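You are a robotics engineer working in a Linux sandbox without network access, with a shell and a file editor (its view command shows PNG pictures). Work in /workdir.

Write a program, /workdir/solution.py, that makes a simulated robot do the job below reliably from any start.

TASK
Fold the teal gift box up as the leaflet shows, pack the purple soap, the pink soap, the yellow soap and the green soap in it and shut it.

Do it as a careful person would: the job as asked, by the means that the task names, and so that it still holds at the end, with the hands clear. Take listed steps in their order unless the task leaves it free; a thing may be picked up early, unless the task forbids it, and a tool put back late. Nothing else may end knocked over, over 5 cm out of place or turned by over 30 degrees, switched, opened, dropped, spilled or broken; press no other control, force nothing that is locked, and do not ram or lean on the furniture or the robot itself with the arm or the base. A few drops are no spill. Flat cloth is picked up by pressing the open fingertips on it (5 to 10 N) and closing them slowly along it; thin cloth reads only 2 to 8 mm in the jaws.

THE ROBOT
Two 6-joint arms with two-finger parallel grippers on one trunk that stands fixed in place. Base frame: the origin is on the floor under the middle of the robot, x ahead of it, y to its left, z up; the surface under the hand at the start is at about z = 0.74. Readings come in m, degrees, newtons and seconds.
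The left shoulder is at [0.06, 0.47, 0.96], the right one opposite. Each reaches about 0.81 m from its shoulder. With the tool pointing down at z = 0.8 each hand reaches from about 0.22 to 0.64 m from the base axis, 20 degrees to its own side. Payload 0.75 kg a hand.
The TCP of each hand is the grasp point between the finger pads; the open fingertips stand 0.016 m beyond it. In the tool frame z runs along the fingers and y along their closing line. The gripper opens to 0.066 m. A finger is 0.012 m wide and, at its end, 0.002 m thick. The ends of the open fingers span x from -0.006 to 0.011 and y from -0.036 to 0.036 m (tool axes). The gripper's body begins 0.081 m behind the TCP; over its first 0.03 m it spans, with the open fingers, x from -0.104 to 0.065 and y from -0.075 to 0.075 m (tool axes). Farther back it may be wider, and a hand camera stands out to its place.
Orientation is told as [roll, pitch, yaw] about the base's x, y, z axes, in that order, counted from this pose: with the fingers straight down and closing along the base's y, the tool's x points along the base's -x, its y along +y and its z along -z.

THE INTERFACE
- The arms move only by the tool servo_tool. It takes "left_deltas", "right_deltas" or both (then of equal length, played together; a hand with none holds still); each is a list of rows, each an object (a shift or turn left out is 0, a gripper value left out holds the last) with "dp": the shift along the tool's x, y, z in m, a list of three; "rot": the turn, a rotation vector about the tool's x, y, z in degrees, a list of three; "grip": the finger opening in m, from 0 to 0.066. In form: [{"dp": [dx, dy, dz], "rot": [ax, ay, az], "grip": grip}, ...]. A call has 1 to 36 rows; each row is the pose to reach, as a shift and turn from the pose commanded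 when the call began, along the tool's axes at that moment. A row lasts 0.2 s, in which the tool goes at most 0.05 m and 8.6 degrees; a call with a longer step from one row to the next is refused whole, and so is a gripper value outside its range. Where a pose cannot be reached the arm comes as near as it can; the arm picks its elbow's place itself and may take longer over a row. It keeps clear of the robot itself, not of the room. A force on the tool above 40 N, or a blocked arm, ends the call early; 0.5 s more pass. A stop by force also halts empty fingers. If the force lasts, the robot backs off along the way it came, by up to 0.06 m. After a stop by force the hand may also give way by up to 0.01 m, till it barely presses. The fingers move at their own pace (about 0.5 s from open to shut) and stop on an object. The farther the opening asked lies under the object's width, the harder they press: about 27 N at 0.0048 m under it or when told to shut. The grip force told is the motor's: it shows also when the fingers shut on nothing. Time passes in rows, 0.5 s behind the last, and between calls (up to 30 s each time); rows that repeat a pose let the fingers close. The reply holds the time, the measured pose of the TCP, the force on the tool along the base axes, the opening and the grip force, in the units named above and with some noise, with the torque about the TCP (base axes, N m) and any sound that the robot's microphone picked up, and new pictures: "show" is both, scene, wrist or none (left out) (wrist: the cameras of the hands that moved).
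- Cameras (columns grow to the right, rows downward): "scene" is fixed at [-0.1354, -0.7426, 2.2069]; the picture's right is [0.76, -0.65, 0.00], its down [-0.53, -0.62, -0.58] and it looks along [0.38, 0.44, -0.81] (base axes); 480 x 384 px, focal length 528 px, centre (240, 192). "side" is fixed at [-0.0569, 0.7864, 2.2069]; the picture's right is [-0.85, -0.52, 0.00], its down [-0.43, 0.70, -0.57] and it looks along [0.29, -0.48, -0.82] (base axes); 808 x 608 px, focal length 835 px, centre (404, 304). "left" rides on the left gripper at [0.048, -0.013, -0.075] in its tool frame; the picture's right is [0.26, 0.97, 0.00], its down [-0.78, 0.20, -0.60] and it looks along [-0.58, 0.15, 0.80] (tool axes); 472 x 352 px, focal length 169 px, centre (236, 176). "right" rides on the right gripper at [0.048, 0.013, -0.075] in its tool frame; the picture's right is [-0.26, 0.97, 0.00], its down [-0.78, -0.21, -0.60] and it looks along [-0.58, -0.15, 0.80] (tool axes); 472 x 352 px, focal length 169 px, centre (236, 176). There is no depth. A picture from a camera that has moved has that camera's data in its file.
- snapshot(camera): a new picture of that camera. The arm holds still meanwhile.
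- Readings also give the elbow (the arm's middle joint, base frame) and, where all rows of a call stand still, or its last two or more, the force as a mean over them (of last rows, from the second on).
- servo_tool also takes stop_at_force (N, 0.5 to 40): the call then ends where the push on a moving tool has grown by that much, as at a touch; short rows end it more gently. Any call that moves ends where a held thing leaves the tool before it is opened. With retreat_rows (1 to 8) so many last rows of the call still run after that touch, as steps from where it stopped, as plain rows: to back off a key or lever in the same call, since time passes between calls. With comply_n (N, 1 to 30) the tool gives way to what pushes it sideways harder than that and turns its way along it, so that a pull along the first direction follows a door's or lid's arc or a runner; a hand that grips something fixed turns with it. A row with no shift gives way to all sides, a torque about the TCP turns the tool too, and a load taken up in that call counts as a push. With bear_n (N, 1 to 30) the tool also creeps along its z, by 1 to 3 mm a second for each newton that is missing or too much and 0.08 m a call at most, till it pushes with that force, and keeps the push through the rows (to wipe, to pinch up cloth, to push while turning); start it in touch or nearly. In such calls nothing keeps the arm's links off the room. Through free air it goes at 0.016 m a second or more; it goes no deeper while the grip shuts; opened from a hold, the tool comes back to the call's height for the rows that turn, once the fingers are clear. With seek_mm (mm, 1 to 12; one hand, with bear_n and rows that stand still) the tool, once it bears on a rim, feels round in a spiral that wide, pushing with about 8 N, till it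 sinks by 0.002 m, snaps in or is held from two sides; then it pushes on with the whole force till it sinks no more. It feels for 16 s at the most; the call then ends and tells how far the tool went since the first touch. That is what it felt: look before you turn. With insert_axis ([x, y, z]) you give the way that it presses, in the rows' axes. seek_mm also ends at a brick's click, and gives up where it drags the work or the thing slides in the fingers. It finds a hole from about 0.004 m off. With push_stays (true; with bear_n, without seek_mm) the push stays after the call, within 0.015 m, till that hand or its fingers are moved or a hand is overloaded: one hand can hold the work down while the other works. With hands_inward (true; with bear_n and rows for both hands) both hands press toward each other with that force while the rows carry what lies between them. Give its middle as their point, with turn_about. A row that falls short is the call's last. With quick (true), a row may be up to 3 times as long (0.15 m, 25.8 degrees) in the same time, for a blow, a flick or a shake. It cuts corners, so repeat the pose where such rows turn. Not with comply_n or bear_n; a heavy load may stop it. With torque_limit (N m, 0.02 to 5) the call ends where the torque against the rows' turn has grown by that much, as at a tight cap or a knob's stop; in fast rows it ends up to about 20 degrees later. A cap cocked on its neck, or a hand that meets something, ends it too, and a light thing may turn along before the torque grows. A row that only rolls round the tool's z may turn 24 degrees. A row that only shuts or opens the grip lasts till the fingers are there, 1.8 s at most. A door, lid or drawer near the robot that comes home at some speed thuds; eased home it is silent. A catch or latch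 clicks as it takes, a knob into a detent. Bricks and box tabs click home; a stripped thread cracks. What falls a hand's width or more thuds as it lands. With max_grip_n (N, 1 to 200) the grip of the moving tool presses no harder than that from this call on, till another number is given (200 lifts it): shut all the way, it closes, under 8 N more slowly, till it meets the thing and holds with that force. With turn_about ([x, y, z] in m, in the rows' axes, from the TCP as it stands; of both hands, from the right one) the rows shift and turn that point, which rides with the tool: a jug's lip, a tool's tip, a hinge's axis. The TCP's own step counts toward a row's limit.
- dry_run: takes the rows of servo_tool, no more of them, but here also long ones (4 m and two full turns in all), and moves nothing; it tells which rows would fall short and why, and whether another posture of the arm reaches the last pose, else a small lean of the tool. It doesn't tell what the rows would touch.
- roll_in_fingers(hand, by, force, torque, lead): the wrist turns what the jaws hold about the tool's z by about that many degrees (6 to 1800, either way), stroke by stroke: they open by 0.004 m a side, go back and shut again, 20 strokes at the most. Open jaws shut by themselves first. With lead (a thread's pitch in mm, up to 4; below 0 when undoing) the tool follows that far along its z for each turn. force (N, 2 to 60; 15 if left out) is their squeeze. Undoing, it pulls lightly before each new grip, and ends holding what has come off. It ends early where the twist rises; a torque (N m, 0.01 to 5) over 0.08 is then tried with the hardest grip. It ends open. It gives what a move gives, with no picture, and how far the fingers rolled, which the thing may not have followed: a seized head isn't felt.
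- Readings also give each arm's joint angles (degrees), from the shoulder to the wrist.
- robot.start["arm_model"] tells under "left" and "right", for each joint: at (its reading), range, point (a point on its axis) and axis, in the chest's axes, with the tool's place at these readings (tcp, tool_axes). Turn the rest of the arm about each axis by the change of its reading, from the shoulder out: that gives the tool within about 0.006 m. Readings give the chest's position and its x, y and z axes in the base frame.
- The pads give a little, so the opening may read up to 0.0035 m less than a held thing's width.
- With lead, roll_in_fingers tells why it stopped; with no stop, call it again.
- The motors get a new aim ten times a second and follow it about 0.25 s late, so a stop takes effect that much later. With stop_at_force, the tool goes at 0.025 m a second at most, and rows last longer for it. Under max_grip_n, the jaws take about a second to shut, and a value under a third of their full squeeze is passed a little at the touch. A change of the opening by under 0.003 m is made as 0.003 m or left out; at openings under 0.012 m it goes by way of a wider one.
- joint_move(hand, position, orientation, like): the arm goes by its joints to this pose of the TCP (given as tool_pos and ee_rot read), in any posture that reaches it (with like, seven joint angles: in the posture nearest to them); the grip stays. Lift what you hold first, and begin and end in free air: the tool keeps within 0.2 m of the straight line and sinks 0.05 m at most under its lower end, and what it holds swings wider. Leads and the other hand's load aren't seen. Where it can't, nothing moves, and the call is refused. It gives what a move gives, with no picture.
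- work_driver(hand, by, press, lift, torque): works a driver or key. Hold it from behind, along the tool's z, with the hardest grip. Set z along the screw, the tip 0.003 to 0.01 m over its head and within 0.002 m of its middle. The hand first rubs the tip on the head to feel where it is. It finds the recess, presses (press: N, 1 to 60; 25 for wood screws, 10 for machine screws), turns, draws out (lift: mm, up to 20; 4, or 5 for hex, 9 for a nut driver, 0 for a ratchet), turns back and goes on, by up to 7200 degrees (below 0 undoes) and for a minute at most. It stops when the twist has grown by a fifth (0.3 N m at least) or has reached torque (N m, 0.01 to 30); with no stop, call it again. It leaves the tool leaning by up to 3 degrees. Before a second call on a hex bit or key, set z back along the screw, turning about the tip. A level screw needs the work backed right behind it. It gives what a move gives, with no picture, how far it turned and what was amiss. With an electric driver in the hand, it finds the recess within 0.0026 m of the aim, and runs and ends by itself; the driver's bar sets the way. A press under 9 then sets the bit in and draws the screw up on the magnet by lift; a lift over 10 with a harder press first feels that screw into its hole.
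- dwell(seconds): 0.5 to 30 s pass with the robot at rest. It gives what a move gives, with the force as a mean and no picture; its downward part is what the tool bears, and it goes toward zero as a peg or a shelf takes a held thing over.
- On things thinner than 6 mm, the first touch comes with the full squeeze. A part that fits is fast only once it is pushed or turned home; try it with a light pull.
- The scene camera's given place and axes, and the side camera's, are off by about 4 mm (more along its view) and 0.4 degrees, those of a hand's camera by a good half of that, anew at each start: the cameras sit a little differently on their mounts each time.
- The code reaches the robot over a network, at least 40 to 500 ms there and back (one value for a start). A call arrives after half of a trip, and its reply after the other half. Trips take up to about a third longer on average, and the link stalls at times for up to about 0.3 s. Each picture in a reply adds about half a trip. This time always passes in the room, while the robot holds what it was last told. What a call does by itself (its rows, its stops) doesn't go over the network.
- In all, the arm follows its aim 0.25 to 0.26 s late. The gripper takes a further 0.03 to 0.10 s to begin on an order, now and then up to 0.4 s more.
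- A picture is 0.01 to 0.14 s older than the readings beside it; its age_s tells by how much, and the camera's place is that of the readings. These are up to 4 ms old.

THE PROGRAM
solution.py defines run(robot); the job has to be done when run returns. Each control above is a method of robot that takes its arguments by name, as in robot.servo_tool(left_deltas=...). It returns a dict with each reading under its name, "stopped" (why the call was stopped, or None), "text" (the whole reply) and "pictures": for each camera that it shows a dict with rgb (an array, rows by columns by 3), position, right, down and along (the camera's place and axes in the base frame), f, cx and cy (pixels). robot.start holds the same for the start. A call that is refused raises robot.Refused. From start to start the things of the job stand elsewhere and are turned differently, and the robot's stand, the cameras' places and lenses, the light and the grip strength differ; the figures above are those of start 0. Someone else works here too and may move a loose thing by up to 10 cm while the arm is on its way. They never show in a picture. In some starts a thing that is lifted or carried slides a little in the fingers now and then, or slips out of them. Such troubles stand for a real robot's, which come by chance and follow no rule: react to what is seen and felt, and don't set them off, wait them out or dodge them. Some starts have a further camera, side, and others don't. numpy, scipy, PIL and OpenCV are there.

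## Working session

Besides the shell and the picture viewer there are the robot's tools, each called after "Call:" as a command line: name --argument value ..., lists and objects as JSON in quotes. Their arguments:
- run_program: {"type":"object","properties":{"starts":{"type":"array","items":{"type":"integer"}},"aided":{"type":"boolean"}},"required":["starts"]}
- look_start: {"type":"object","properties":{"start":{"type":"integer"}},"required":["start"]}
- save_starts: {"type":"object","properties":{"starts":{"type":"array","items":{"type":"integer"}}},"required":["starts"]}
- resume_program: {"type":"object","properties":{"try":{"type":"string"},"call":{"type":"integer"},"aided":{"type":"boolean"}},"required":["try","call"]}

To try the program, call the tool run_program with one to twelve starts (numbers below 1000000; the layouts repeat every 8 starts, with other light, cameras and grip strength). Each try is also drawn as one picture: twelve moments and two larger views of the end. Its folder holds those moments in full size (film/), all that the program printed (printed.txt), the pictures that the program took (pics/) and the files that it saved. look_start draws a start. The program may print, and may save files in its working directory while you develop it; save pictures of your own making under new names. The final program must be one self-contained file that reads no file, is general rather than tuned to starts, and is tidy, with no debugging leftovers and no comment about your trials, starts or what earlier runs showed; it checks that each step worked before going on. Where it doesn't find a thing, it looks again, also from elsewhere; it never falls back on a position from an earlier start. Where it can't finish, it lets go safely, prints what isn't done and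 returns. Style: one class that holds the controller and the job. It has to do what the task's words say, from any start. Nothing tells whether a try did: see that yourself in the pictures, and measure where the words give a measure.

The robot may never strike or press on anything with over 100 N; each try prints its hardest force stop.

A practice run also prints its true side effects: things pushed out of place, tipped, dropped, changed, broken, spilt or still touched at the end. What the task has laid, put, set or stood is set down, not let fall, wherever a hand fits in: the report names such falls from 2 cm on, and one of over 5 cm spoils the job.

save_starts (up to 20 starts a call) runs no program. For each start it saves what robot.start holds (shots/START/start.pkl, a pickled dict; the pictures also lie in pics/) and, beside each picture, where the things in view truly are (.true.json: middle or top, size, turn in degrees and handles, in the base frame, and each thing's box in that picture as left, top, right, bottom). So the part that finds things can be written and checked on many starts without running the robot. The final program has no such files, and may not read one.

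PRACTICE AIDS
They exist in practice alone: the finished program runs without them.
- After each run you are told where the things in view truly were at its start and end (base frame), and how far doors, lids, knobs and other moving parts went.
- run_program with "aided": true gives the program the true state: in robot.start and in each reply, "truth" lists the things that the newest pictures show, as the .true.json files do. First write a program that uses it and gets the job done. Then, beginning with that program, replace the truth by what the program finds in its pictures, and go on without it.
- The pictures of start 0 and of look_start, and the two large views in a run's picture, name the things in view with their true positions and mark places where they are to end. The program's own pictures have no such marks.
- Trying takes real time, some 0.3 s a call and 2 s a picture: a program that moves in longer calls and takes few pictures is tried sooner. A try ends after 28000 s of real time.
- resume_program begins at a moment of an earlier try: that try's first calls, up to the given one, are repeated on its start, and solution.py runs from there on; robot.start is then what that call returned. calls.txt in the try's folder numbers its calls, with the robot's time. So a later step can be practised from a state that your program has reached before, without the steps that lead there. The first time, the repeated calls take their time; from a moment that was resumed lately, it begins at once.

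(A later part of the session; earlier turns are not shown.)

```bash
cd /workdir; cat dev/p0_head.py dev/p1_arm.py
```

```text
import cv2
import numpy as np
from scipy.ndimage import map_coordinates
from scipy.optimize import least_squares
from scipy.spatial.transform import Rotation

HANDS = ("left", "right")
SIGN = {"left": 1, "right": -1}
OTHER = {"left": "right", "right": "left"}
X, Y, Z = np.eye(3)
DOWN = np.diag([-1.0, 1.0, -1.0])  # tool axes at roll, pitch, yaw = 0
TIP = np.array([0.0015, 0.0, 0.016])  # middle of the fingertips, tool frame
OPEN = 0.066
CARD = 0.003
STIFFNESS = np.array([0.75, 4.8, 5.0, 0.5, 0.9, 0.2])  # of the joints, N m per degree

# Silhouette edges of the +y finger (tool frame, y counted from the jaw face).
FINGER_EDGES = np.array([
    [[-0.0012, 0.0001, 0.0160], [-0.0204, 0.0054, -0.0366]],
    [[-0.0018, 0.0002, 0.0150], [0.0040, 0.0001, 0.0165]],
    [[0.0074, 0.0034, 0.0186], [0.0174, 0.0222, -0.0284]],
    [[-0.0186, 0.0079, -0.0590], [-0.0186, 0.0079, -0.0694]]])


def turn(axis, degrees):
    axis = np.asarray(axis, float)
    return Rotation.from_rotvec(np.radians(degrees) * axis / np.linalg.norm(axis)).as_matrix()


def from_vector(vector):
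    return Rotation.from_rotvec(vector).as_matrix()


def to_vector(matrix):
    return Rotation.from_matrix(matrix).as_rotvec()


def mirrored(points):
    return [(x, -y) for x, y in points[::-1]]


def blank_panels():
    """The cut pattern in the box frame (x toward the lid, y to the left):
    name -> (parent, point on the crease, crease axis, outline)."""
    def whole(half):
        return half + mirrored(half)

    panels = {
        "base": (None, None, None, whole([(-0.0592, 0.1114), (0.0592, 0.1114)])),
        "front": ("base", (-0.0592, 0), Y, whole([(-0.1002, 0.1114), (-0.0592, 0.1114)])),
        "top": ("front", (-0.1002, 0), Y, whole([(-0.1069, 0.109), (-0.1002, 0.109)])),
        "inner": ("top", (-0.1069, 0), Y, whole([(-0.145, 0.1067), (-0.1069, 0.109)])),
        "back": ("base", (0.0592, 0), -Y, whole([(0.0592, 0.1114), (0.1003, 0.1114)])),
        "lid": ("back", (0.1003, 0), -Y, whole([(0.1003, 0.108), (0.2087, 0.108)])),
        "tuck": ("lid", (0.2087, 0), -Y, whole([(0.2087, 0.1017), (0.2407, 0.091)]))}
    for hand, sign in SIGN.items():
        put = list if sign > 0 else mirrored
        side = hand + " side"
        ear = [(0.0557, 0.1145), (0.0557, 0.151), (0.086, 0.151), (0.106, 0.140), (0.106, 0.1145)]
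        panels[side] = ("base", (0, sign * 0.1114), sign * X, put(
            [(-0.0557, 0.1114), (-0.0557, 0.1528), (0.0557, 0.1528), (0.0557, 0.1114)]))
        panels[hand + " front ear"] = (side, (-0.0557, 0), Y, put([(-x, y) for x, y in ear[::-1]]))
        panels[hand + " back ear"] = (side, (0.0557, 0), -Y, put(ear))
        panels[hand + " wing"] = ("lid", (0, sign * 0.107), sign * X, put(
            [(0.106, 0.107), (0.1123, 0.121), (0.1267, 0.1317), (0.1443, 0.140),
             (0.189, 0.140), (0.2017, 0.107)]))
    return panels


PANELS = blank_panels()


def panel_poses(folds):
    """Rotation and shift of each panel in the box frame for these crease angles."""
    poses = {}
    for name, (parent, point, axis, _) in PANELS.items():
        if parent is None:
            poses[name] = (np.eye(3), np.zeros(3))
            continue
        rotation = turn(axis, folds.get(name, 0.0))
        pivot = np.array([*point, CARD / 2])
        outer, shift = poses[parent]
        poses[name] = (outer @ rotation, outer @ (pivot - rotation @ pivot) + shift)
    return poses


def project(view, points):
    local = (points - view["position"]) @ view["axes"].T
    depth = np.maximum(local[..., 2:], 1e-3)
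    return view["centre"] + view["f"] * local[..., :2] / depth


def on_level(view, pixels, height):
    rays = np.concatenate([(pixels - view["centre"]) / view["f"], np.ones_like(pixels[..., :1])], -1)
    rays = rays @ view["axes"]
    return view["position"] + rays * (height - view["position"][2]) / np.minimum(rays[..., 2:], -1e-3)


def profiles(image, pixels, normals, offsets):
    """The image sampled along a short line through each pixel."""
    at = pixels[:, None] + offsets[None, :, None] * normals[:, None] - 0.5
    return map_coordinates(image, [at[..., 1], at[..., 0]], order=1, cval=np.nan)


def peaks(score, offsets):
    """Height and sub-sample place of each row's highest peak."""
    rows = np.arange(len(score))
    best = score.argmax(1)
    inner = np.clip(best, 2, score.shape[1] - 3)
    height = score[rows, best] * (best == inner)
    near = np.arange(-2, 3)
    weight = np.maximum(score[rows[:, None], inner[:, None] + near] - 0.6 * height[:, None], 1e-9)
    return height, (weight * offsets[inner[:, None] + near]).sum(1) / weight.sum(1)


def soften(residual, scale):
    """Residuals whose squares give a Cauchy loss."""
    return np.sign(residual) * scale * np.sqrt(np.log1p((residual / scale) ** 2))


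class Trouble(Exception):
    """A step of the job did not work."""


class BoxPacker:
    def __init__(self, robot):
        self.robot = robot
        self.reading = robot.start
        self.chain = {hand: self.load_chain(robot.start["arm_model"][hand]) for hand in HANDS}
        self.offset = {hand: np.zeros(6) for hand in HANDS}  # true minus read joint angles
        self.mount = {hand: np.zeros(6) for hand in HANDS}  # hand camera's error on its mount
        self.grip = {hand: robot.start[hand + "_gripper_width"] for hand in HANDS}
        self.aim, self.command, self.heading, self.goal = {}, {}, {}, {}
        self.lag_data = {hand: [] for hand in HANDS}
        self.lag = {hand: self.fit_lag(hand) for hand in HANDS}
        self.trim = {hand: np.zeros(6) for hand in HANDS}
        for hand in HANDS:
            self.resync(hand)
        self.box = np.zeros(4)  # x, y, z of the floor panel's middle, and its yaw
        self.folds = {}

    # ---- arm kinematics ----

    def load_chain(self, model):
        used = [0, 1, 3, 4, 5, 6]
        chest = np.array(self.reading["chest position"])
        axis = np.array(model["axis"])[used]
        return {"at": np.array(model["at"])[used], "range": np.array(model["range"])[used],
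                "point": np.array(model["point"])[used] + chest,
                "axis": axis / np.linalg.norm(axis, axis=1)[:, None],
                "tcp": np.array(model["tcp"]) + chest,
                "tool": Rotation.from_matrix(np.array(model["tool_axes"]).T).as_matrix()}

    def links(self, hand, joints):
        """TCP, tool axes, and a point and the axis of each joint."""
        chain = self.chain[hand]
        turns = from_vector(chain["axis"] * np.radians(joints - chain["at"])[:, None])
        rotation, shift, points, axes = np.eye(3), np.zeros(3), [], []
        for point, axis, local in zip(chain["point"], chain["axis"], turns):
            points.append(rotation @ point + shift)
            axes.append(rotation @ axis)
            shift = rotation @ (point - local @ point) + shift
            rotation = rotation @ local
        return rotation @ chain["tcp"] + shift, rotation @ chain["tool"], np.array(points), np.array(axes)

    def solve_joints(self, hand, position, rotation, seed):
        """Joint angles near the seed for a TCP pose, and whether the arm can take them."""
        joints = np.array(seed, float)
        for _ in range(60):
            at, tool, points, axes = self.links(hand, joints)
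            error = np.r_[position - at, to_vector(rotation @ tool.T)]
            if np.abs(error).max() < 1e-5:
                break
            jacobian = np.vstack([np.cross(axes, at - points).T, axes.T])
            step = np.degrees(np.linalg.solve(jacobian.T @ jacobian + 1e-6 * np.eye(6), jacobian.T @ error))
            joints += step * min(1.0, 15.0 / np.abs(step).max())
        low, high = self.chain[hand]["range"].T
        inside = np.all(joints > low + 3) and np.all(joints < high - 3) and joints[2] > 20
        return joints, bool(inside and np.abs(error).max() < 1e-3)

    def read_pose(self, hand):
        rotation = Rotation.from_euler("xyz", self.reading[hand + "_ee_rot"], degrees=True).as_matrix()
        return np.array(self.reading[hand + "_tool_pos"]), rotation @ DOWN

    def read_joints(self, hand):
        coarse = np.array(self.reading[hand + "_joint angles"])[[0, 1, 3, 4, 5, 6]]
        return self.solve_joints(hand, *self.read_pose(hand), coarse)[0]

    def true_pose(self, hand, joints=None):
        joints = self.read_joints(hand) if joints is None else joints
        return self.links(hand, joints + self.offset[hand])[:2]

    # ---- soft joints: sag and friction are learned and fed forward ----

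    def lag_terms(self, hand, joints, heading):
        """Per joint: its gravity load, the way it last moved, and a constant."""
        at, tool, points, axes = self.links(hand, joints)
        masses = [(1, 0.8, 0.3 * points[1] + 0.7 * points[2]), (2, 0.32, 0.4 * points[2] + 0.6 * points[3]),
                  (3, 0.41, 0.3 * points[3] + 0.7 * points[4]), (4, 0.12, 0.5 * (points[4] + points[5])),
                  (5, 0.75, at + tool @ [-0.012, 0, -0.105])]
        load = np.zeros(6)
        for last, mass, centre in masses:
            arm = np.cross(centre - points[:last + 1], -9.81 * mass * Z)
            load[:last + 1] += (arm * axes[:last + 1]).sum(1)
        return np.stack([load, -heading, np.ones(6)], 1)

    def fit_lag(self, hand):
        prior = np.array([[0, 0.1, 0], [0.14, 0.75, 0], [0.11, 0.4, 0], [0, 0.15, 0], [0, 0.15, 0], [0, 0.15, 0]])
        spread = np.array([[0.01, 0.1, 0.2], [0.05, 0.3, 0.5], [0.05, 0.2, 0.3],
                           [0.2, 0.1, 0.2], [0.2, 0.1, 0.2], [0.01, 0.1, 0.2]])
        fitted = []
        for j in range(6):
            rows = [terms[j] / 0.15 for terms, _ in self.lag_data[hand][-25:]]
            values = [lag[j] / 0.15 for _, lag in self.lag_data[hand][-25:]]
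            rows += list(np.diag(1 / spread[j]))
            values += list(prior[j] / spread[j])
            fitted.append(np.linalg.lstsq(np.array(rows), np.array(values), rcond=None)[0])
        return np.array(fitted)

    def resync(self, hand):
        """Start afresh from the measured pose, as the robot does after a stop."""
        self.aim[hand] = self.read_joints(hand)
        self.command[hand] = self.links(hand, self.aim[hand])[:2]
        self.heading[hand] = np.zeros(6)
        self.trim[hand] = np.zeros(6)
        self.rebase(hand)

    def call(self, control, **arguments):
        reply = getattr(self.robot, control)(**arguments)
        if control != "snapshot":
            self.reading = reply
        return reply

    def play(self, tracks, hold=1, show="none", free=False, **options):
        """Run both hands' lists of (read joint angles, grip), one row each."""
        commands = {}
        for hand, track in tracks.items():
            commands[hand] = []
            for joints, grip in track:
                self.heading[hand] = np.clip(self.heading[hand] + (joints - self.aim[hand]) / 0.08, -1, 1)
                self.aim[hand], self.grip[hand] = joints, grip
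                lag = (self.lag_terms(hand, joints, self.heading[hand]) * self.lag[hand]).sum(1)
                commands[hand].append((*self.links(hand, joints - lag - self.trim[hand])[:2], grip))
            commands[hand] += commands[hand][-1:] * hold
        count = len(next(iter(commands.values())))
        for first in range(0, count, 36):
            rows = {}
            for hand, poses in commands.items():
                origin, axes = self.command[hand]
                rows[hand + "_deltas"] = [
                    {"dp": (axes.T @ (position - origin)).tolist(),
                     "rot": np.degrees(to_vector(axes.T @ rotation)).tolist(), "grip": float(grip)}
                    for position, rotation, grip in poses[first:first + 36]]
            reply = self.call("servo_tool", show=show if first + 36 >= count else "none", **rows, **options)
            for hand, poses in commands.items():
                self.command[hand] = poses[first:first + 36][-1][:2]
            if reply["stopped"] or "out of reach" in reply["text"]:
                for hand in commands:
                    self.resync(hand)
                raise Trouble("the arm was stopped: " + str(reply["stopped"] or "out of reach"))
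        if free:
            for hand in tracks:
                self.learn_lag(hand)
        return reply

    def learn_lag(self, hand):
        joints = self.read_joints(hand)
        lag = joints - self.solve_joints(hand, *self.command[hand], joints)[0]
        if np.abs(lag).max() < 4:
            self.lag_data[hand].append((self.lag_terms(hand, joints, self.heading[hand]), lag))
            self.lag[hand] = self.fit_lag(hand)

    def give(self, hand, joints, force):
        """By how much the joints give when the fingertips push with this force."""
        at, tool, points, axes = self.links(hand, joints)
        return np.cross(axes, at + tool @ TIP - points) @ force / STIFFNESS

    def follow(self, paths, step=0.025, swing=5.5, **options):
        """Lead the hands in step through lists of goals (true TCP position, rotation, grip, push)."""
        length = max(len(path) for path in paths.values())
        last = {hand: self.goal[hand] for hand in paths}
        tracks = {hand: [] for hand in paths}
        for index in range(length):
            goals = {hand: path[min(index, len(path) - 1)] for hand, path in paths.items()}
            tips = {hand: (last[hand][0] + last[hand][1] @ TIP, goals[hand][0] + goals[hand][1] @ TIP) for hand in paths}
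            turns = {hand: to_vector(last[hand][1].T @ goals[hand][1]) for hand in paths}
            count = 1 + int(max(max(np.linalg.norm(tips[hand][1] - tips[hand][0]) / step,
                                    np.degrees(np.linalg.norm(turns[hand])) / swing,
                                    np.linalg.norm(goals[hand][3] - last[hand][3]) / 2.1) for hand in paths))
            for hand, (position, rotation, grip, push) in goals.items():
                _, from_rotation, from_grip, from_push, joints = last[hand]
                grip = from_grip if grip is None else grip
                for part in np.arange(1, count + 1) / count:
                    axes = from_rotation @ from_vector(turns[hand] * part)
                    tip = tips[hand][0] + (tips[hand][1] - tips[hand][0]) * part
                    joints, possible = self.solve_joints(hand, tip - axes @ TIP, axes, joints)
                    if not possible:
                        raise Trouble("the %s hand cannot reach %s" % (hand, np.round(position, 3)))
                    give = self.give(hand, joints, from_push + (push - from_push) * part)
                    tracks[hand].append((joints - self.offset[hand] + give, from_grip + (grip - from_grip) * part))
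                last[hand] = (position, rotation, grip, push, joints)
        self.goal.update(last)
        return self.play(tracks, **options)

    def rebase(self, hand):
        """Take the joints' present aim as the goal to go on from."""
        joints = self.aim[hand] + self.offset[hand]
        self.goal[hand] = (*self.links(hand, joints)[:2], self.grip[hand], np.zeros(3), joints)

    # ---- poses in the box frame, given for the left hand and mirrored for the right ----

    def box_frame(self, frame=None):
        frame = self.box if frame is None else frame
        return turn(Z, frame[3]), frame[:3]

    def pose(self, hand, tip, yaw=-90.0, lean=0.0, toward=90.0, grip=None, finger=0, push=(0, 0, 0), frame=None):
        """The goal that puts the fingertips' middle (or finger +1 or -1) at tip. The tool
        is turned by yaw, then its wrist leans by lean toward that compass direction."""
        mirror = np.diag([1.0, SIGN[hand], 1.0])
        rotation = turn(turn(Z, toward) @ Y, lean) @ turn(Z, yaw) @ DOWN
        width = self.grip[hand] if grip is None else grip
        position = np.asarray(tip, float) - rotation @ (TIP + finger * width / 2 * Y)
        axes, origin = self.box_frame(frame)
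        return origin + axes @ mirror @ position, axes @ mirror @ rotation @ mirror, grip, axes @ mirror @ push

    def tip(self, hand, finger=0):
        """Where the fingertips are now, in that hand's (mirrored) box frame."""
        position, rotation = self.true_pose(hand)
        width = self.reading[hand + "_gripper_width"]
        point = position + rotation @ (TIP + SIGN[hand] * finger * width / 2 * Y)
        axes, origin = self.box_frame()
        return axes.T @ (point - origin) * [1, SIGN[hand], 1]

    def raised(self, goal, height):
        """The goal without push, lifted till both open fingertips are that high over the table."""
        position, rotation, grip = goal[:3]
        lowest = (position + rotation @ TIP)[2] - abs(rotation[2, 1]) * OPEN / 2 - self.box[2]
        return position + max(height - lowest, 0) * Z, rotation, grip, np.zeros(3)

    def travel(self, goals, height=0.07, **options):
        """Bring the hands to these goals by way of that height."""
        paths = {hand: [self.raised(self.goal[hand], height), self.raised(goal, height), goal]
                 for hand, goal in goals.items()}
        return self.follow(paths, free=True, **options)
```

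```bash
cd /workdir; cat dev/p2_cal.py dev/p3_job.py
```

```text
    # ---- cameras ----

    @staticmethod
    def nominal_mount(hand):
        sign = SIGN[hand]
        return (np.array([0.0474, -sign * 0.0127, -0.0746]),
                np.array([[sign * 0.2565, 0.9665, 0.0], [-0.7755, sign * 0.2058, -0.5968],
                          [-0.5768, sign * 0.1531, 0.8024]]))

    def shot(self, camera, reply=None):
        """A picture with what is needed to place its camera."""
        picture = (reply or self.call("snapshot", camera=camera))["pictures"][camera]
        shot = {"camera": camera, "rgb": picture["rgb"], "f": picture["f"],
                "centre": np.array([picture["cx"], picture["cy"]], float),
                "position": np.array(picture["position"]),
                "axes": np.array([picture["right"], picture["down"], picture["along"]])}
        if camera in HANDS:
            shot["joints"] = self.read_joints(camera)
            shot["width"] = self.reading[camera + "_gripper_width"]
        return shot

    def tool_view(self, shot, mount):
        position, axes = self.nominal_mount(shot["camera"])
        return dict(shot, position=position + mount[:3] / 1000, axes=axes @ from_vector(np.radians(mount[3:])).T)

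    def view(self, shot, offset=None, error=None):
        """The shot with its camera where it truly was; error is a further shift (mm) and turn (degrees)."""
        hand = shot["camera"]
        position, axes = shot["position"], shot["axes"]
        if hand in HANDS:
            local = self.tool_view(shot, self.mount[hand])
            at, tool = self.links(hand, shot["joints"] + (self.offset[hand] if offset is None else offset))[:2]
            position, axes = at + tool @ local["position"], local["axes"] @ tool.T
        if error is not None:
            position, axes = position + error[:3] / 1000, axes @ from_vector(np.radians(error[3:])).T
        return dict(shot, position=position, axes=axes)

    def calibrate_mount(self, hand, shots):
        """Find how the hand camera sits on its mount from the outline of the open fingers."""
        points, along, inside = [], [], []
        for sign in (1, -1):
            for (start, end), count in zip(FINGER_EDGES, (24, 4, 20, 6)):
                flip, jaw = np.array([1, sign, 1]), shots[0]["width"] / 2 * Y
                points += [(start + part * (end - start) + jaw) * flip for part in np.linspace(0, 1, count)]
                along += [(end - start) * flip * 0.01] * count
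                inside += [(np.array([0, 0.006, min(-0.01, start[2] - 0.005)]) + jaw) * flip] * count
        points, along, inside = np.array(points), np.array(along), np.array(inside)

        def outline(mount):
            view = self.tool_view(shots[0], mount)
            pixels = project(view, points)
            normals = (project(view, points + along) - pixels) @ [[0, 1], [-1, 0]]
            normals *= np.sign(((pixels - project(view, inside)) * normals).sum(1))[:, None]
            return pixels, normals / np.linalg.norm(normals, axis=1)[:, None]

        mount = np.zeros(6)
        for reach in (16, 10, 5, 3, 2):
            pixels, normals = outline(mount)
            offsets = np.arange(-reach - 3, reach + 3.01, 0.25)
            found = []
            for shot in shots:
                light = profiles(shot["rgb"] @ np.float32([0.3, 0.59, 0.11]), pixels, normals, offsets)
                rise = np.nan_to_num(light[:, 16:-8] - light[:, 8:-16]) * (light[:, :-24] < 90)
                height, place = peaks(rise, offsets[12:-12])
                found.append((pixels + place[:, None] * normals, height > 20))

            def residuals(trial):
                at, across = outline(trial)
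                gaps = [((target - at) * across).sum(1)[good] for target, good in found]
                return np.r_[soften(np.concatenate(gaps) / 0.5, max(reach / 3, 1)), trial / [2, 2, 2, 0.25, 0.25, 0.25]]

            mount = least_squares(residuals, mount).x
        self.mount[hand] = mount

    # ---- the flat blank ----

    @staticmethod
    def colours(rgb):
        """How teal and how much like bare wood each pixel is."""
        red, green, blue = np.moveaxis(rgb.astype(np.float32), 2, 0)
        total = red + green + blue + 30
        teal = (np.minimum(green, blue) - red - 1.5 * np.maximum(green - blue - 0.04 * total, 0)) / total
        return teal, np.minimum((red - blue) / total, (red - 70) / 300)

    @staticmethod
    def blank_distance():
        """Signed distance to the flat blank's outline on a 1 mm grid about the box frame's origin."""
        mask = np.zeros((1000, 1000), np.uint8)
        for *_, outline in PANELS.values():
            cv2.fillPoly(mask, [np.round((np.array(outline)[:, ::-1] + 0.5) * 16000).astype(np.int32)], 1, shift=4)
        mask = cv2.morphologyEx(mask, cv2.MORPH_CLOSE, np.ones((5, 5), np.uint8))
        return (cv2.distanceTransform(1 - mask, cv2.DIST_L2, 5) - cv2.distanceTransform(mask, cv2.DIST_L2, 5)) / 1000

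    def find_blank(self, shots):
        """The blank's rough place: where it covers the most teal and the least wood in the fixed cameras."""
        cell, height = 0.004, self.box[2]
        grid = np.stack(np.meshgrid(np.arange(0, 0.9, cell), np.arange(-0.6, 0.6, cell), [height], indexing="ij"), -1)
        score = 0
        for shot in shots:
            teal, wood = self.colours(shot["rgb"])
            pixels = project(shot, grid[:, :, 0]).astype(np.float32) - 0.5
            vote = (teal > 0.06).astype(np.float32) - (wood > 0.08)
            score = score + cv2.remap(vote, pixels[..., 0], pixels[..., 1], cv2.INTER_LINEAR)
        distance = self.blank_distance()
        local = np.stack(np.meshgrid(*[np.arange(-75, 76) * cell] * 2, indexing="ij"), -1)
        best = (-np.inf, None)
        for yaw in range(-90, 91, 2):
            index = np.round(local @ turn(Z, yaw)[:2, :2] * 1000 + 500).astype(int)
            gap = distance[index[..., 0], index[..., 1]]
            pattern = ((gap < 0) - 1.0 * ((gap >= 0) & (gap < 0.015))).astype(np.float32)
            match = cv2.filter2D(score, -1, pattern, borderType=cv2.BORDER_CONSTANT) / (gap < 0).sum()
            if match.max() > best[0]:
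                best = (match.max(), np.r_[grid[np.unravel_index(match.argmax(), match.shape)][0], yaw])
        return best[1] if best[0] > 0.35 else None

    def rough_offsets(self, hand, shots):
        """Joint offsets that lay the border between teal and wood roughly on the blank's outline."""
        distance = self.blank_distance()
        axes, origin = self.box_frame()
        borders = []
        for shot in shots:
            teal, wood = self.colours(shot["rgb"])
            near_wood = cv2.dilate((wood > 0.08).astype(np.uint8), np.ones((5, 5), np.uint8)) > 0
            pixels = np.argwhere((teal > 0.06) & near_wood)[::8, ::-1] + 0.5
            spots = on_level(self.view(shot), pixels, origin[2] + CARD)
            borders.append(pixels[np.linalg.norm(spots - origin, axis=1) < 0.33])

        def residuals(offset, scale):
            gaps = []
            for shot, pixels in zip(shots, borders):
                local = (on_level(self.view(shot, offset), pixels, origin[2] + CARD) - origin) @ axes
                gaps.append(map_coordinates(distance, local[:, :2].T * 1000 + 500, order=1, mode="nearest"))
            return np.r_[soften(np.concatenate(gaps) / 0.01, scale), offset / [1, 1, 1, 3, 3, 3]]

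        for scale in (3, 1, 0.4):
            self.offset[hand] = least_squares(residuals, self.offset[hand], args=(scale,), diff_step=None).x

    @staticmethod
    def blank_rim():
        """Points round the flat blank's outer edge, and their outward normals."""
        distance = BoxPacker.blank_distance()
        points, normals = [], []
        for *_, outline in PANELS.values():
            for start, end in zip(np.array(outline), np.roll(outline, -1, 0)):
                length = np.linalg.norm(end - start)
                along = (end - start) / length
                normal = np.array([-along[1], along[0]])
                for point in start + np.arange(0.003, length - 0.002, 0.004)[:, None] * along:
                    on_tab = point[0] < -0.14 and 0.04 < abs(point[1]) < 0.082
                    if not on_tab and distance[tuple(np.round((point + 0.004 * normal) * 1000 + 500).astype(int))] > 0.002:
                        points.append([*point, 0])
                        normals.append([*normal, 0])
        return np.array(points), np.array(normals)

    def rim_edges(self, view, rim, reach):
        """The rim points that are seen against the table, the pixels where they are, and the edge normals."""
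        axes, origin = self.box_frame()
        local, outward = rim[0].copy(), rim[1] @ axes.T
        facing = ((view["position"] - origin - local @ axes.T) * outward).sum(1) > 0
        local[:, 2] = np.where(facing, 0, CARD)
        points = origin + local @ axes.T
        pixels = project(view, points)
        normals = (project(view, points + np.cross(outward, Z) * 0.001) - pixels) @ [[0, 1], [-1, 0]]
        normals *= np.sign(((project(view, points + outward * 0.001) - pixels) * normals).sum(1))[:, None]
        normals /= np.linalg.norm(normals, axis=1)[:, None] + 1e-12
        offsets = np.arange(-reach - 4, reach + 4.01, 0.5)
        teal = profiles(self.colours(view["rgb"])[0], pixels, normals, offsets)
        red = profiles(view["rgb"][..., 0].astype(np.float32), pixels, normals, offsets)
        rise = np.nan_to_num(red[:, 10:-6] - red[:, 6:-10]) * (teal[:, :-16] > 0.05) * (red[:, 16:] > 80)
        height, place = peaks(rise, offsets[8:-8])
        good = height > 20
        return local[good], (pixels + place[:, None] * normals)[good], normals[good]

    def calibrate_arms(self, shots):
        """Fit the blank's place and both arms' joint offsets to its outline in the hand pictures."""
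        rim = self.blank_rim()
        start = self.box.copy()
        errors = np.zeros((len(shots), 6))
        spread = np.r_[[1.0, 1.0, 1.0, 3, 3, 3] * 2, 0.01, 0.01, 0.003, 2.0, np.tile([1.2] * 3 + [0.25] * 3, len(shots))]
        for reach in (10, 6, 3, 2):
            edges = [self.rim_edges(self.view(shot, error=error), rim, reach) for shot, error in zip(shots, errors)]

            def gaps(values, index):
                shot, (local, pixels, normals) = shots[index], edges[index]
                box = start + values[12:16]
                offset = values[:6] if shot["camera"] == "left" else values[6:12]
                view = self.view(shot, offset, values[16 + 6 * index:22 + 6 * index])
                return ((project(view, box[:3] + local @ turn(Z, box[3]).T) - pixels) * normals).sum(1)

            values = np.r_[self.offset["left"], self.offset["right"], self.box - start, errors.ravel()]
            for _ in range(4):
                normal, slope = np.diag(spread ** -2.0), values / spread ** 2
                for index, shot in enumerate(shots):
                    first = 6 * HANDS.index(shot["camera"])
                    used = np.r_[first:first + 6, 12:16, 16 + 6 * index:22 + 6 * index]
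                    gap = gaps(values, index)
                    nudges = np.diag(spread)[used] * 1e-3
                    jacobian = np.stack([(gaps(values + nudge, index) - gap) / nudge.max() for nudge in nudges], 1)
                    weight = 1 / (1 + (gap / (reach / 4)) ** 2) / 0.7 ** 2
                    normal[np.ix_(used, used)] += jacobian.T @ (jacobian * weight[:, None])
                    slope[used] += jacobian.T @ (gap * weight)
                values = values - np.linalg.solve(normal, slope)
            self.offset = {"left": values[:6], "right": values[6:12]}
            self.box, errors = start + values[12:16], values[16:].reshape(-1, 6)
        self.report("calibration", self.offset, self.box, [len(e[0]) for e in edges], np.sqrt((errors ** 2).mean(0)))
        return errors

    def report(self, *items):
        pass

    # ---- the job ----

    def home(self, hand):
        return np.array([0.30, SIGN[hand] * 0.36, 0.93]), turn(Z, -SIGN[hand] * 45) @ DOWN, OPEN, np.zeros(3)

    def survey(self):
        self.box[2] = 0.74
        self.follow({hand: [self.home(hand)] for hand in HANDS}, free=True)
        fixed = [self.shot(camera) for camera in ("scene", "side") if camera in self.robot.start["pictures"]]
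        self.box = self.find_blank(fixed)
        self.report("rough", self.box)
        shots = []
        for tip, yaw, lean, toward in (((0, 0.15, 0.11), -90, 0, 90), ((-0.1, 0.13, 0.07), -45, 0, 90),
                                       ((0.07, 0.15, 0.07), -135, 15, 135), ((-0.08, 0.12, 0.07), 0, 30, 90),
                                       ((0, 0.16, 0.06), -90, 35, 90)):
            reply = self.follow({hand: [self.pose(hand, tip, yaw, lean, toward)] for hand in HANDS},
                                hold=2, show="wrist", free=True)
            shots += [self.shot(hand, reply) for hand in HANDS]
        for hand in HANDS:
            own = [shot for shot in shots if shot["camera"] == hand]
            self.calibrate_mount(hand, own)
            self.rough_offsets(hand, own)
        self.report("mount", self.mount, self.offset)
        self.calibrate_arms(shots)
        for hand in HANDS:
            self.rebase(hand)
```

```bash
cd /workdir; cat dev/p4_fold.py dev/dbg.py dev/mk.sh dev/e10.py dev/e11.py
```

```text
    # ---- folding ----

    def wait(self, seconds):
        self.call("dwell", seconds=seconds)

    def hold_down(self, hand, spot, force=10.0, yaw=-90, lean=25, grip=0.05, height=0.07):
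        """Pin the card to the table with the fingertips."""
        def at(z, push=0):
            return self.pose(hand, (*spot, z), yaw, lean, grip=grip, push=(0, 0, -push))
        self.travel({hand: at(0.02)}, height)
        self.follow({hand: [at(0.004), at(0.004, force)]})

    def let_go(self, hand, height=0.07):
        self.follow({hand: [self.raised(self.goal[hand], -1), self.raised(self.goal[hand], height)]})

    def retire(self, hand, height=0.07):
        """Lift the hand and take it out of the other one's way."""
        lifted = self.raised(self.goal[hand], height)
        axes, origin = self.box_frame()
        outward = SIGN[hand] * axes[:, 1]
        aside = lifted[0] + max(0.19 - (lifted[0] - origin) @ outward, 0) * outward
        self.follow({hand: [self.raised(self.goal[hand], -1), lifted, (aside, *lifted[1:])]}, free=True)

    def shift_box(self, target, along, touch):
        """Take the box between the outer fingers of both hands and slide it to the target."""
        def at(y, z, push=(0, 0, 0)):
            return {hand: self.pose(hand, (along, y, z), 0, 25, grip=0.05, finger=1, push=push) for hand in HANDS}

        def run(*steps, **options):
            self.follow({hand: [step[hand] for step in steps] for hand in HANDS}, **options)
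        self.travel(at(touch + 0.012, 0.02))
        run(at(touch + 0.01, 0), at(touch + 0.01, 0, (0, 0, -1.5)), at(touch, 0, (0, 0, -1.5)), at(touch, 0, (0, -3, -1)), step=0.01)
        self.box = np.array([*target, self.box[2], 0.0])
        run(at(touch, 0, (0, -3, -1)), step=0.015)
        run(at(touch, 0), at(touch + 0.012, 0.005), at(touch + 0.012, 0.05))

    def scoop(self, hand, x, y, z, toward=90, push=(0, 0, 0)):
        """The goal that puts the lower finger of the open, leaning hand there, pad up."""
        return self.pose(hand, (x, y, z), toward - 90, 45, toward, OPEN, 1, push)

    def flap_arc(self, hand, x, crease, radius, angles, toward=90, force=0.0):
        """Goals that lead the lower fingertip round a crease along x, behind the flap."""
        goals = []
        for angle in angles:
            sin, cos = np.sin(np.radians(angle)), np.cos(np.radians(angle))
            push = force * angle / max(angles) * np.array([0, -sin, cos])
            goals.append(self.scoop(hand, x, crease + radius * cos + 0.003 * sin,
                                    max(0.002, CARD / 2 + radius * sin - 0.003 * cos), toward, push))
        return goals

    def start_side(self, hand):
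        """Bend a side up a little by its front ear, which hangs over the table's edge."""
        x = -0.072
        self.travel({hand: self.scoop(hand, x, 0.167, 0.01, 65)})
        self.hold_down(OTHER[hand], (-0.02, 0.0))
        self.follow({hand: [self.scoop(hand, x, 0.165, -0.01, 65), self.scoop(hand, x, 0.139, -0.01, 65),
                            self.scoop(hand, x, 0.137, 0.008, 65), self.scoop(hand, x, 0.131, 0.022, 65)]}, step=0.01)
        self.wait(2)
        self.report("side started")
        self.follow({hand: [self.scoop(hand, x, 0.14, 0.004, 65), self.scoop(hand, x, 0.17, 0.002, 65)]}, step=0.01)
        self.retire(OTHER[hand])
        self.retire(hand)

    def fold_side(self, hand):
        self.travel({hand: self.scoop(hand, 0, 0.167, 0.015)})
        self.hold_down(OTHER[hand], (0, 0))
        self.follow({hand: [self.scoop(hand, 0, 0.163, 0.002)] + self.flap_arc(hand, 0, 0.1114, 0.03, range(0, 131, 10), force=2.5)}, step=0.01)
        self.wait(10)
        self.report("side over")
        self.follow({hand: self.flap_arc(hand, 0, 0.1114, 0.03, range(130, 49, -10)) + [self.scoop(hand, 0, 0.155, 0.03)]}, step=0.01)
        self.report("side rest")

    def grasp(self, hand, force):
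        """Shut the fingers with that force; gives the width of what they hold."""
        self.follow({hand: [(*self.goal[hand][:2], 0.0, self.goal[hand][3])]}, hold=5, max_grip_n=force)
        return self.reading[hand + "_gripper_width"]

    def release(self, hand, width):
        self.follow({hand: [(*self.goal[hand][:2], width, np.zeros(3))]}, hold=2)

    def fold_ear(self, hand, end):
        """Take an ear (end is -1 for the front one) by its faces and swing it in."""
        name = "left front ear" if end < 0 else "left back ear"

        def at(angle, side=85, grip=None, force=0.0):
            rotation, shift = panel_poses({"left side": side, name: angle})[name]
            tip = rotation @ [end * 0.0957, 0.1244, CARD / 2] + shift
            return self.pose(hand, tip, (end - 1) * 90 - end * angle, grip=grip, push=force * rotation[:, 2])
        self.travel({hand: at(5, 78, 0.03)})
        self.grasp(hand, 10)
        self.follow({hand: [at(angle, force=angle / 75) for angle in range(15, 146, 10)]}, step=0.01)
        self.wait(8)
        self.report("ear over")
        self.follow({hand: [at(angle, 80) for angle in range(135, 84, -10)]}, step=0.01)
        self.release(hand, 0.014)
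        self.report("ear rest")

import pickle, base64, traceback, time
np.set_printoptions(precision=4,suppress=True,linewidth=220)
SHORT={'left side':'left side','right side':'right side','front wall':'front','wall top':'top','inner wall':'inner','back wall':'back','lid':'lid','left lid wing':'left wing','right lid wing':'right wing'}
class Dev(BoxPacker):
    def boot(s,state=None):
        s.log=[]; s.n=0; s.truth={}
        if state:
            d=pickle.loads(base64.b64decode(state)); s.__dict__.update(d)
            s.reading=dict(s.reading,**{k:v for k,v in s.robot.start.items()})
            if 'goal' not in d:
                s.goal={}; [s.rebase(h) for h in HANDS]
        s.note(s.robot.start)
    def note(s,r):
        for t in r.get('truth',[]):
            n=t['name'].replace('teal gift box ',''); s.truth[SHORT.get(n,n)]=dict(t,n=s.n)
    def call(s,control,**a):
        r=super().call(control,**a); s.n+=1; s.note(r)
        s.log.append(dict(n=s.n,r=dict(r),aim=dict(s.aim),heading=dict(s.heading),box=s.box.copy(),folds=dict(s.folds)))
        for l in r['text'].split('\n'):
            if any(w in l for w in('reach','sound','clear','click','short','hear','stopped')): print('  >',s.n,l[:160])
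        return r
    def report(s,*a):
        if len(a)==1 and s.truth: s.tr(a[0])
        else: print(s.n,*a)
    def play(s,tracks,**k):
        st={h:(s.aim[h]+s.offset[h],s.grip[h]) for h in HANDS}; worst={}
        for i in range(0,len(next(iter(tracks.values()))),1):
            for h,t in tracks.items(): st[h]=(t[i][0]+s.offset[h],t[i][1])
            if s.dry:
                for n,v in clearances(s,st).items(): worst[n]=min(worst.get(n,1),v)
        bad={n:round(v*1000) for n,v in worst.items() if v<(.015 if 'j6' in n or 'table' in n else .012)}
        if bad: print('  !! call',s.n+1,traceback.extract_stack()[-3].name,traceback.extract_stack()[-4].name,bad)
        return super().play(tracks,**k)
    dry=False
    def soap(s,n):
        t=s.truth[n+' soap']; return np.r_[np.array(t['centre'][:2])+s.tdelta[:2],s.box[2],(t['yaw']+180)%180-90]
    def ck(s,name):
        if s.dry: return
        d={k:v for k,v in s.__dict__.items() if k not in('robot','log')}; d['reading']={k:v for k,v in s.reading.items() if k!='pictures'}
        pickle.dump(d,open(f'ck_{name}.pkl','wb')); print('== ck',name,'call',s.n,'t',s.reading['t'])
    def tr(s,tag=''):
        if s.dry: return
        b=s.truth.get('teal gift box'); 
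        f=' '.join('%s=%.0f'%(''.join(w[0] for w in n.split()) if ' ' in n else n,t['now']) for n,t in sorted(s.truth.items()) if 'now' in t and t['n']==s.n and abs(t['now'])>.5)
        print(s.n,tag,'|',f,'|',(b['centre'],b['yaw']+90,b['tilt']) if b and b['n']==s.n else '','| err L',s.err('left'),'R',s.err('right'))
    def tbox(s):
        A=[[0,0,0]];B=[s.truth['teal gift box']['centre']]
        T=panel_poses({n:t['now'] for n,t in s.truth.items() if 'now' in t})
        mid={'front ear':.1327,'back ear':.1327}
        for n,t in s.truth.items():
            if n in PANELS and t['n']==s.truth['teal gift box']['n'] and n in('left side','right side','front','back'):
                A.append([*PANELS[n][1],0]);B.append(t['pivot'])
        A=np.array(A)[:,:2];B=np.array(B)[:,:2];a=A-A.mean(0);b=B-B.mean(0)
        yaw=np.degrees(np.arctan2((a[:,0]*b[:,1]-a[:,1]*b[:,0]).sum(),(a*b).sum())) if len(A)>2 else s.truth['teal gift box']['yaw']+90
        return np.r_[B.mean(0)-turn(Z,yaw)[:2,:2]@A.mean(0),.74,yaw]
    def sync(s):
        if s.dry: return
        if not hasattr(s,'tdelta'): s.tdelta=s.box-s.tbox()
        s.box=s.tbox()+s.tdelta
    def err(s,h):
        return np.round(1000*(s.true_pose(h)[0]-s.goal[h][0]),1)
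def run(robot):
    if STATE:
        s=Dev.__new__(Dev); s.robot=robot
    else: s=Dev(robot)
    s.boot(STATE); s.dry='clearances' in globals()
    if s.dry: robot.s=s
    try: main(s)
    except Exception: print(traceback.format_exc()[-900:])
    if not s.dry: pickle.dump(dict(log=s.log,offset=s.offset,mount=s.mount,chain=s.chain,lag_data=s.lag_data),open('log.pkl','wb'))
#!/bin/bash
# usage: mk.sh experiment.py [checkpoint.pkl]
cd /workdir
cat dev/p[0-9]_*.py dev/dbg.py $1 > solution.py
if [ -n "$2" ]; then echo "STATE='$(base64 -w0 $2)'" >> solution.py; python3 -c "import pickle;print('resume at call',pickle.load(open('$2','rb'))['n'])"; else echo "STATE=None" >> solution.py; fi
python3 -m py_compile solution.py
def park(s,name):
    f=s.soap(name); h='left' if f[1]>0 else 'right'
    G=lambda z,g,f:s.pose(h,(0,0,z),0,grip=g,frame=f)
    s.travel({h:G(.03,.06,f)}); s.follow({h:[G(.006,.06,f)]},step=.01); s.follow({h:[G(.006,.0,f)]},hold=4); print(s.reading[h+'_gripper_width'],s.reading[h+'_grip_force'])
    g=np.array([f[0]+.05,SIGN[h]*.30,f[2],0]); s.follow({h:[G(.012,0,f),G(.012,0,g),G(.006,0,g)]},step=.015)
    s.follow({h:[G(.006,.05,g)]},hold=3); s.let_go(h)
def main(s):
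    s.sync(); park(s,'yellow')
    s.shift_box((.289,0),.03,.1528,15); s.sync(); s.tr('shifted')
    for h in HANDS: s.start_side(h); s.sync(); s.tr('rest')
    s.ck('started')
    for h in HANDS: s.fold_side(h); s.retire(OTHER[h]); s.retire(h); s.sync()
    s.shift_box((.33,0),.0,.1129,30); s.sync(); s.tr('shifted')
    s.ck('sides')
    for h in HANDS:
        s.hold_down(OTHER[h],(0,.035),lean=35)
        for end in (-1,1): s.fold_ear(h,end)
        s.retire(OTHER[h]); s.retire(h); s.sync()
    s.ck('ears'); s.shot('left'); s.shot('right')
def main(s):
    s.sync(); s.shift_box((.335,0),.0,.1129); s.sync(); s.tr('shifted')
    for h in HANDS:
        s.travel({h:s.pose(h,(-.09,.13,.07),-100)})
        s.hold_down(OTHER[h],(0,.07),15,lean=40)
        for end in (-1,1): s.fold_ear(h,end)
        s.retire(h); s.retire(OTHER[h]); s.sync()
    s.ck('ears'); s.shot('left'); s.shot('right')
```

Call:
resume_program --try "022_start5" --call 54 --aided true

```text
start 5: the program ran to its end; ended at 299 s after 25 calls; force stops 1, the hardest at 46 N; side effects: gift is still touched; gift right front ear is still touched; picture: runs/023_start5/film.png
truly, at the start (base frame, m): teal gift box middle [0.403, 0.03, 0.741], turned -87.0 degrees; purple soap middle [0.4, 0.305, 0.749], turned -98.0 degrees; teal gift box inside top [0.404, 0.03, 0.743], turned -87.0 degrees; pink soap middle [0.583, 0.272, 0.749], turned -66.0 degrees; yellow soap middle [0.308, -0.215, 0.749], turned -73.0 degrees; green soap middle [0.587, -0.198, 0.749], turned -85.0 degrees; teal gift box right front ear middle [0.329, -0.106, 0.741], turned to 0.0 degrees (shut 90.0, open 0.0); teal gift box right side middle [0.41, -0.102, 0.741], turned to 0.0 degrees (shut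 90.0, open 0.0); teal gift box left side middle [0.395, 0.162, 0.741], turned to 0.0 degrees (shut 90.0, open 0.0); teal gift box left front ear middle [0.314, 0.157, 0.741], turned to 0.0 degrees (shut 90.0, open 0.0); teal gift box front wall middle [0.323, 0.025, 0.741], turned to -0.0 degrees (shut 90.0, open 0.0); teal gift box wall top middle [0.299, 0.024, 0.741], turned to -0.0 degrees (shut 90.0, open 0.0); teal gift box left back ear middle [0.474, 0.166, 0.741], turned to 0.0 degrees (shut 90.0, open 0.0); teal gift box right back ear middle [0.489, -0.097, 0.741], turned to 0.0 degrees (shut 90.0, open 0.0); teal gift box inner wall middle [0.276, 0.023, 0.741], turned to -0.0 degrees (shut 90.0, open 0.0); teal gift box back wall middle [0.482, 0.034, 0.741], turned to -0.0 degrees (shut 90.0, open 0.0)
truly, at the end (base frame, m): teal gift box middle [0.341, 0.013, 0.741], turned -91.0 degrees; purple soap middle [0.4, 0.305, 0.749], turned -98.0 degrees; teal gift box inside top [0.343, 0.013, 0.743], turned -91.0 degrees; pink soap middle [0.583, 0.272, 0.749], turned -66.0 degrees; yellow soap middle [0.358, -0.292, 0.749], turned -89.0 degrees; green soap middle [0.587, -0.198, 0.749], turned -85.0 degrees; teal gift box right front ear middle [0.258, -0.11, 0.757], turned to -4.4 degrees (shut 90.0, open 0.0); teal gift box left side middle [0.343, 0.133, 0.76], turned to 64.1 degrees (shut 90.0, open 0.0); teal gift box left front ear middle [0.285, 0.111, 0.771], turned to 85.2 degrees (shut 90.0, open 0.0); teal gift box left back ear middle [0.422, 0.132, 0.76], turned to -1.5 degrees (shut 90.0, open 0.0); teal gift box right side middle [0.339, -0.11, 0.759], turned to 56.1 degrees (shut 90.0, open 0.0); teal gift box front wall middle [0.262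, 0.014, 0.742], turned to 0.5 degrees (shut 90.0, open 0.0); teal gift box back wall middle [0.421, 0.011, 0.741], turned to -0.0 degrees (shut 90.0, open 0.0); teal gift box wall top middle [0.238, 0.014, 0.742], turned to -0.0 degrees (shut 90.0, open 0.0); teal gift box inner wall middle [0.214, 0.015, 0.742], turned to -0.0 degrees (shut 90.0, open 0.0); teal gift box left lid wing middle [0.5, 0.132, 0.742], turned to 0.0 degrees (shut 90.0, open 0.0)
truly, parts that move: teal gift box right front ear turns from 90 (shut) to 0 (open) degrees: 0 at the start, -4.4 to 26.6 on the way, -4.4 at the end; teal gift box right side turns from 90 (shut) to 0 (open) degrees: 0 at the start, 0 to 126.3 on the way, 56.1 at the end; teal gift box left side turns from 90 (shut) to 0 (open) degrees: 0 at the start, 0 to 128.7 on the way, 64.1 at the end; teal gift box left front ear turns from 90 (shut) to 0 (open) degrees: 0 at the start, 0 to 146.3 on the way, 85.2 at the end; teal gift box front wall turns from 90 (shut) to 0 (open) degrees: -0 at the start, -3.6 to 0.6 on the way, 0.5 at the end; teal gift box wall top turns from 90 (shut) to 0 (open) degrees: -0 at the start, -0 to -0 on the way, -0 at the end; teal gift box left back ear turns from 90 (shut) to 0 (open) degrees: 0 at the start, -6.5 to 0.1 on the way, -1.5 at the end; teal gift box right back ear turns from 90 (shut) to 0 (open) degrees: 0 at the start, 0 to 0 on the way, 0 at the end
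58 shifted | front=-1 lfe=5 ls=76 rfe=8 rs=74 | ([0.337, 0.006, 0.742], -1.0, 0) | err L [ 1.7  2.  -1.2] R [ 0.9 -2.1 -2.7]
65 ear over | front=1 lfe=146 ls=87 rfe=8 rs=60 | ([0.341, 0.011, 0.742], -1.0, 0) | err L [ 8.1  7.3 -1.3] R [ 5.2 -4.2  3. ]
67 ear rest | front=1 lfe=85 ls=76 rfe=8 rs=59 | ([0.34, 0.012, 0.741], -1.0, 0) | err L [ 0.2  1.4 -1.7] R [ 4.8 -3.6  3.1]
71 ear over | front=1 lbe=-2 lfe=85 ls=66 rfe=8 rs=59 | ([0.34, 0.012, 0.741], -1.0, 0) | err L [ 0.4  4.5 -2.5] R [ 4.9 -3.2  3.1]
73 ear rest | front=1 lbe=-2 lfe=85 ls=66 rfe=8 rs=59 | ([0.34, 0.012, 0.741], -1.0, 0) | err L [0.9 2.  0.8] R [ 4.9 -3.2  3.1]
  > 79 stopped in row 19 (right hand): the force on the tool passed its limit at 46 N (the readings are from after the stop); the commanded pose is now the measured on
-1,1): s.fold_ear(h,end)
                       ~~~~~~~~~~^^^^^^^
  File "solution.py", line 671, in fold_ear
    self.travel({hand: at(5, 78, 0.03)})
    ~~~~~~~~~~~^^^^^^^^^^^^^^^^^^^^^^^^^
  File "solution.py", line 344, in travel
    return self.follow(paths, free=True, **options)
           ~~~~~~~~~~~^^^^^^^^^^^^^^^^^^^^^^^^^^^^^
  File "solution.py", line 303, in follow
    return self.play(tracks, **options)
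           ~~~~~~~~~^^^^^^^^^^^^^^^^^^^
  File "solution.py", line 712, in play
    return super().play(tracks,**k)
           ~~~~~~~~~~~~^^^^^^^^^^^^
  File "solution.py", line 260, in play
    raise Trouble("the arm was stopped: " + str(reply["stopped"] or "out of reach"))
<run_path>.Trouble: the arm was stopped: stopped in row 19 (right hand): the force on the tool passed its limit at 46 N (the readings are from after the stop); the commanded pose is now the measured one
```

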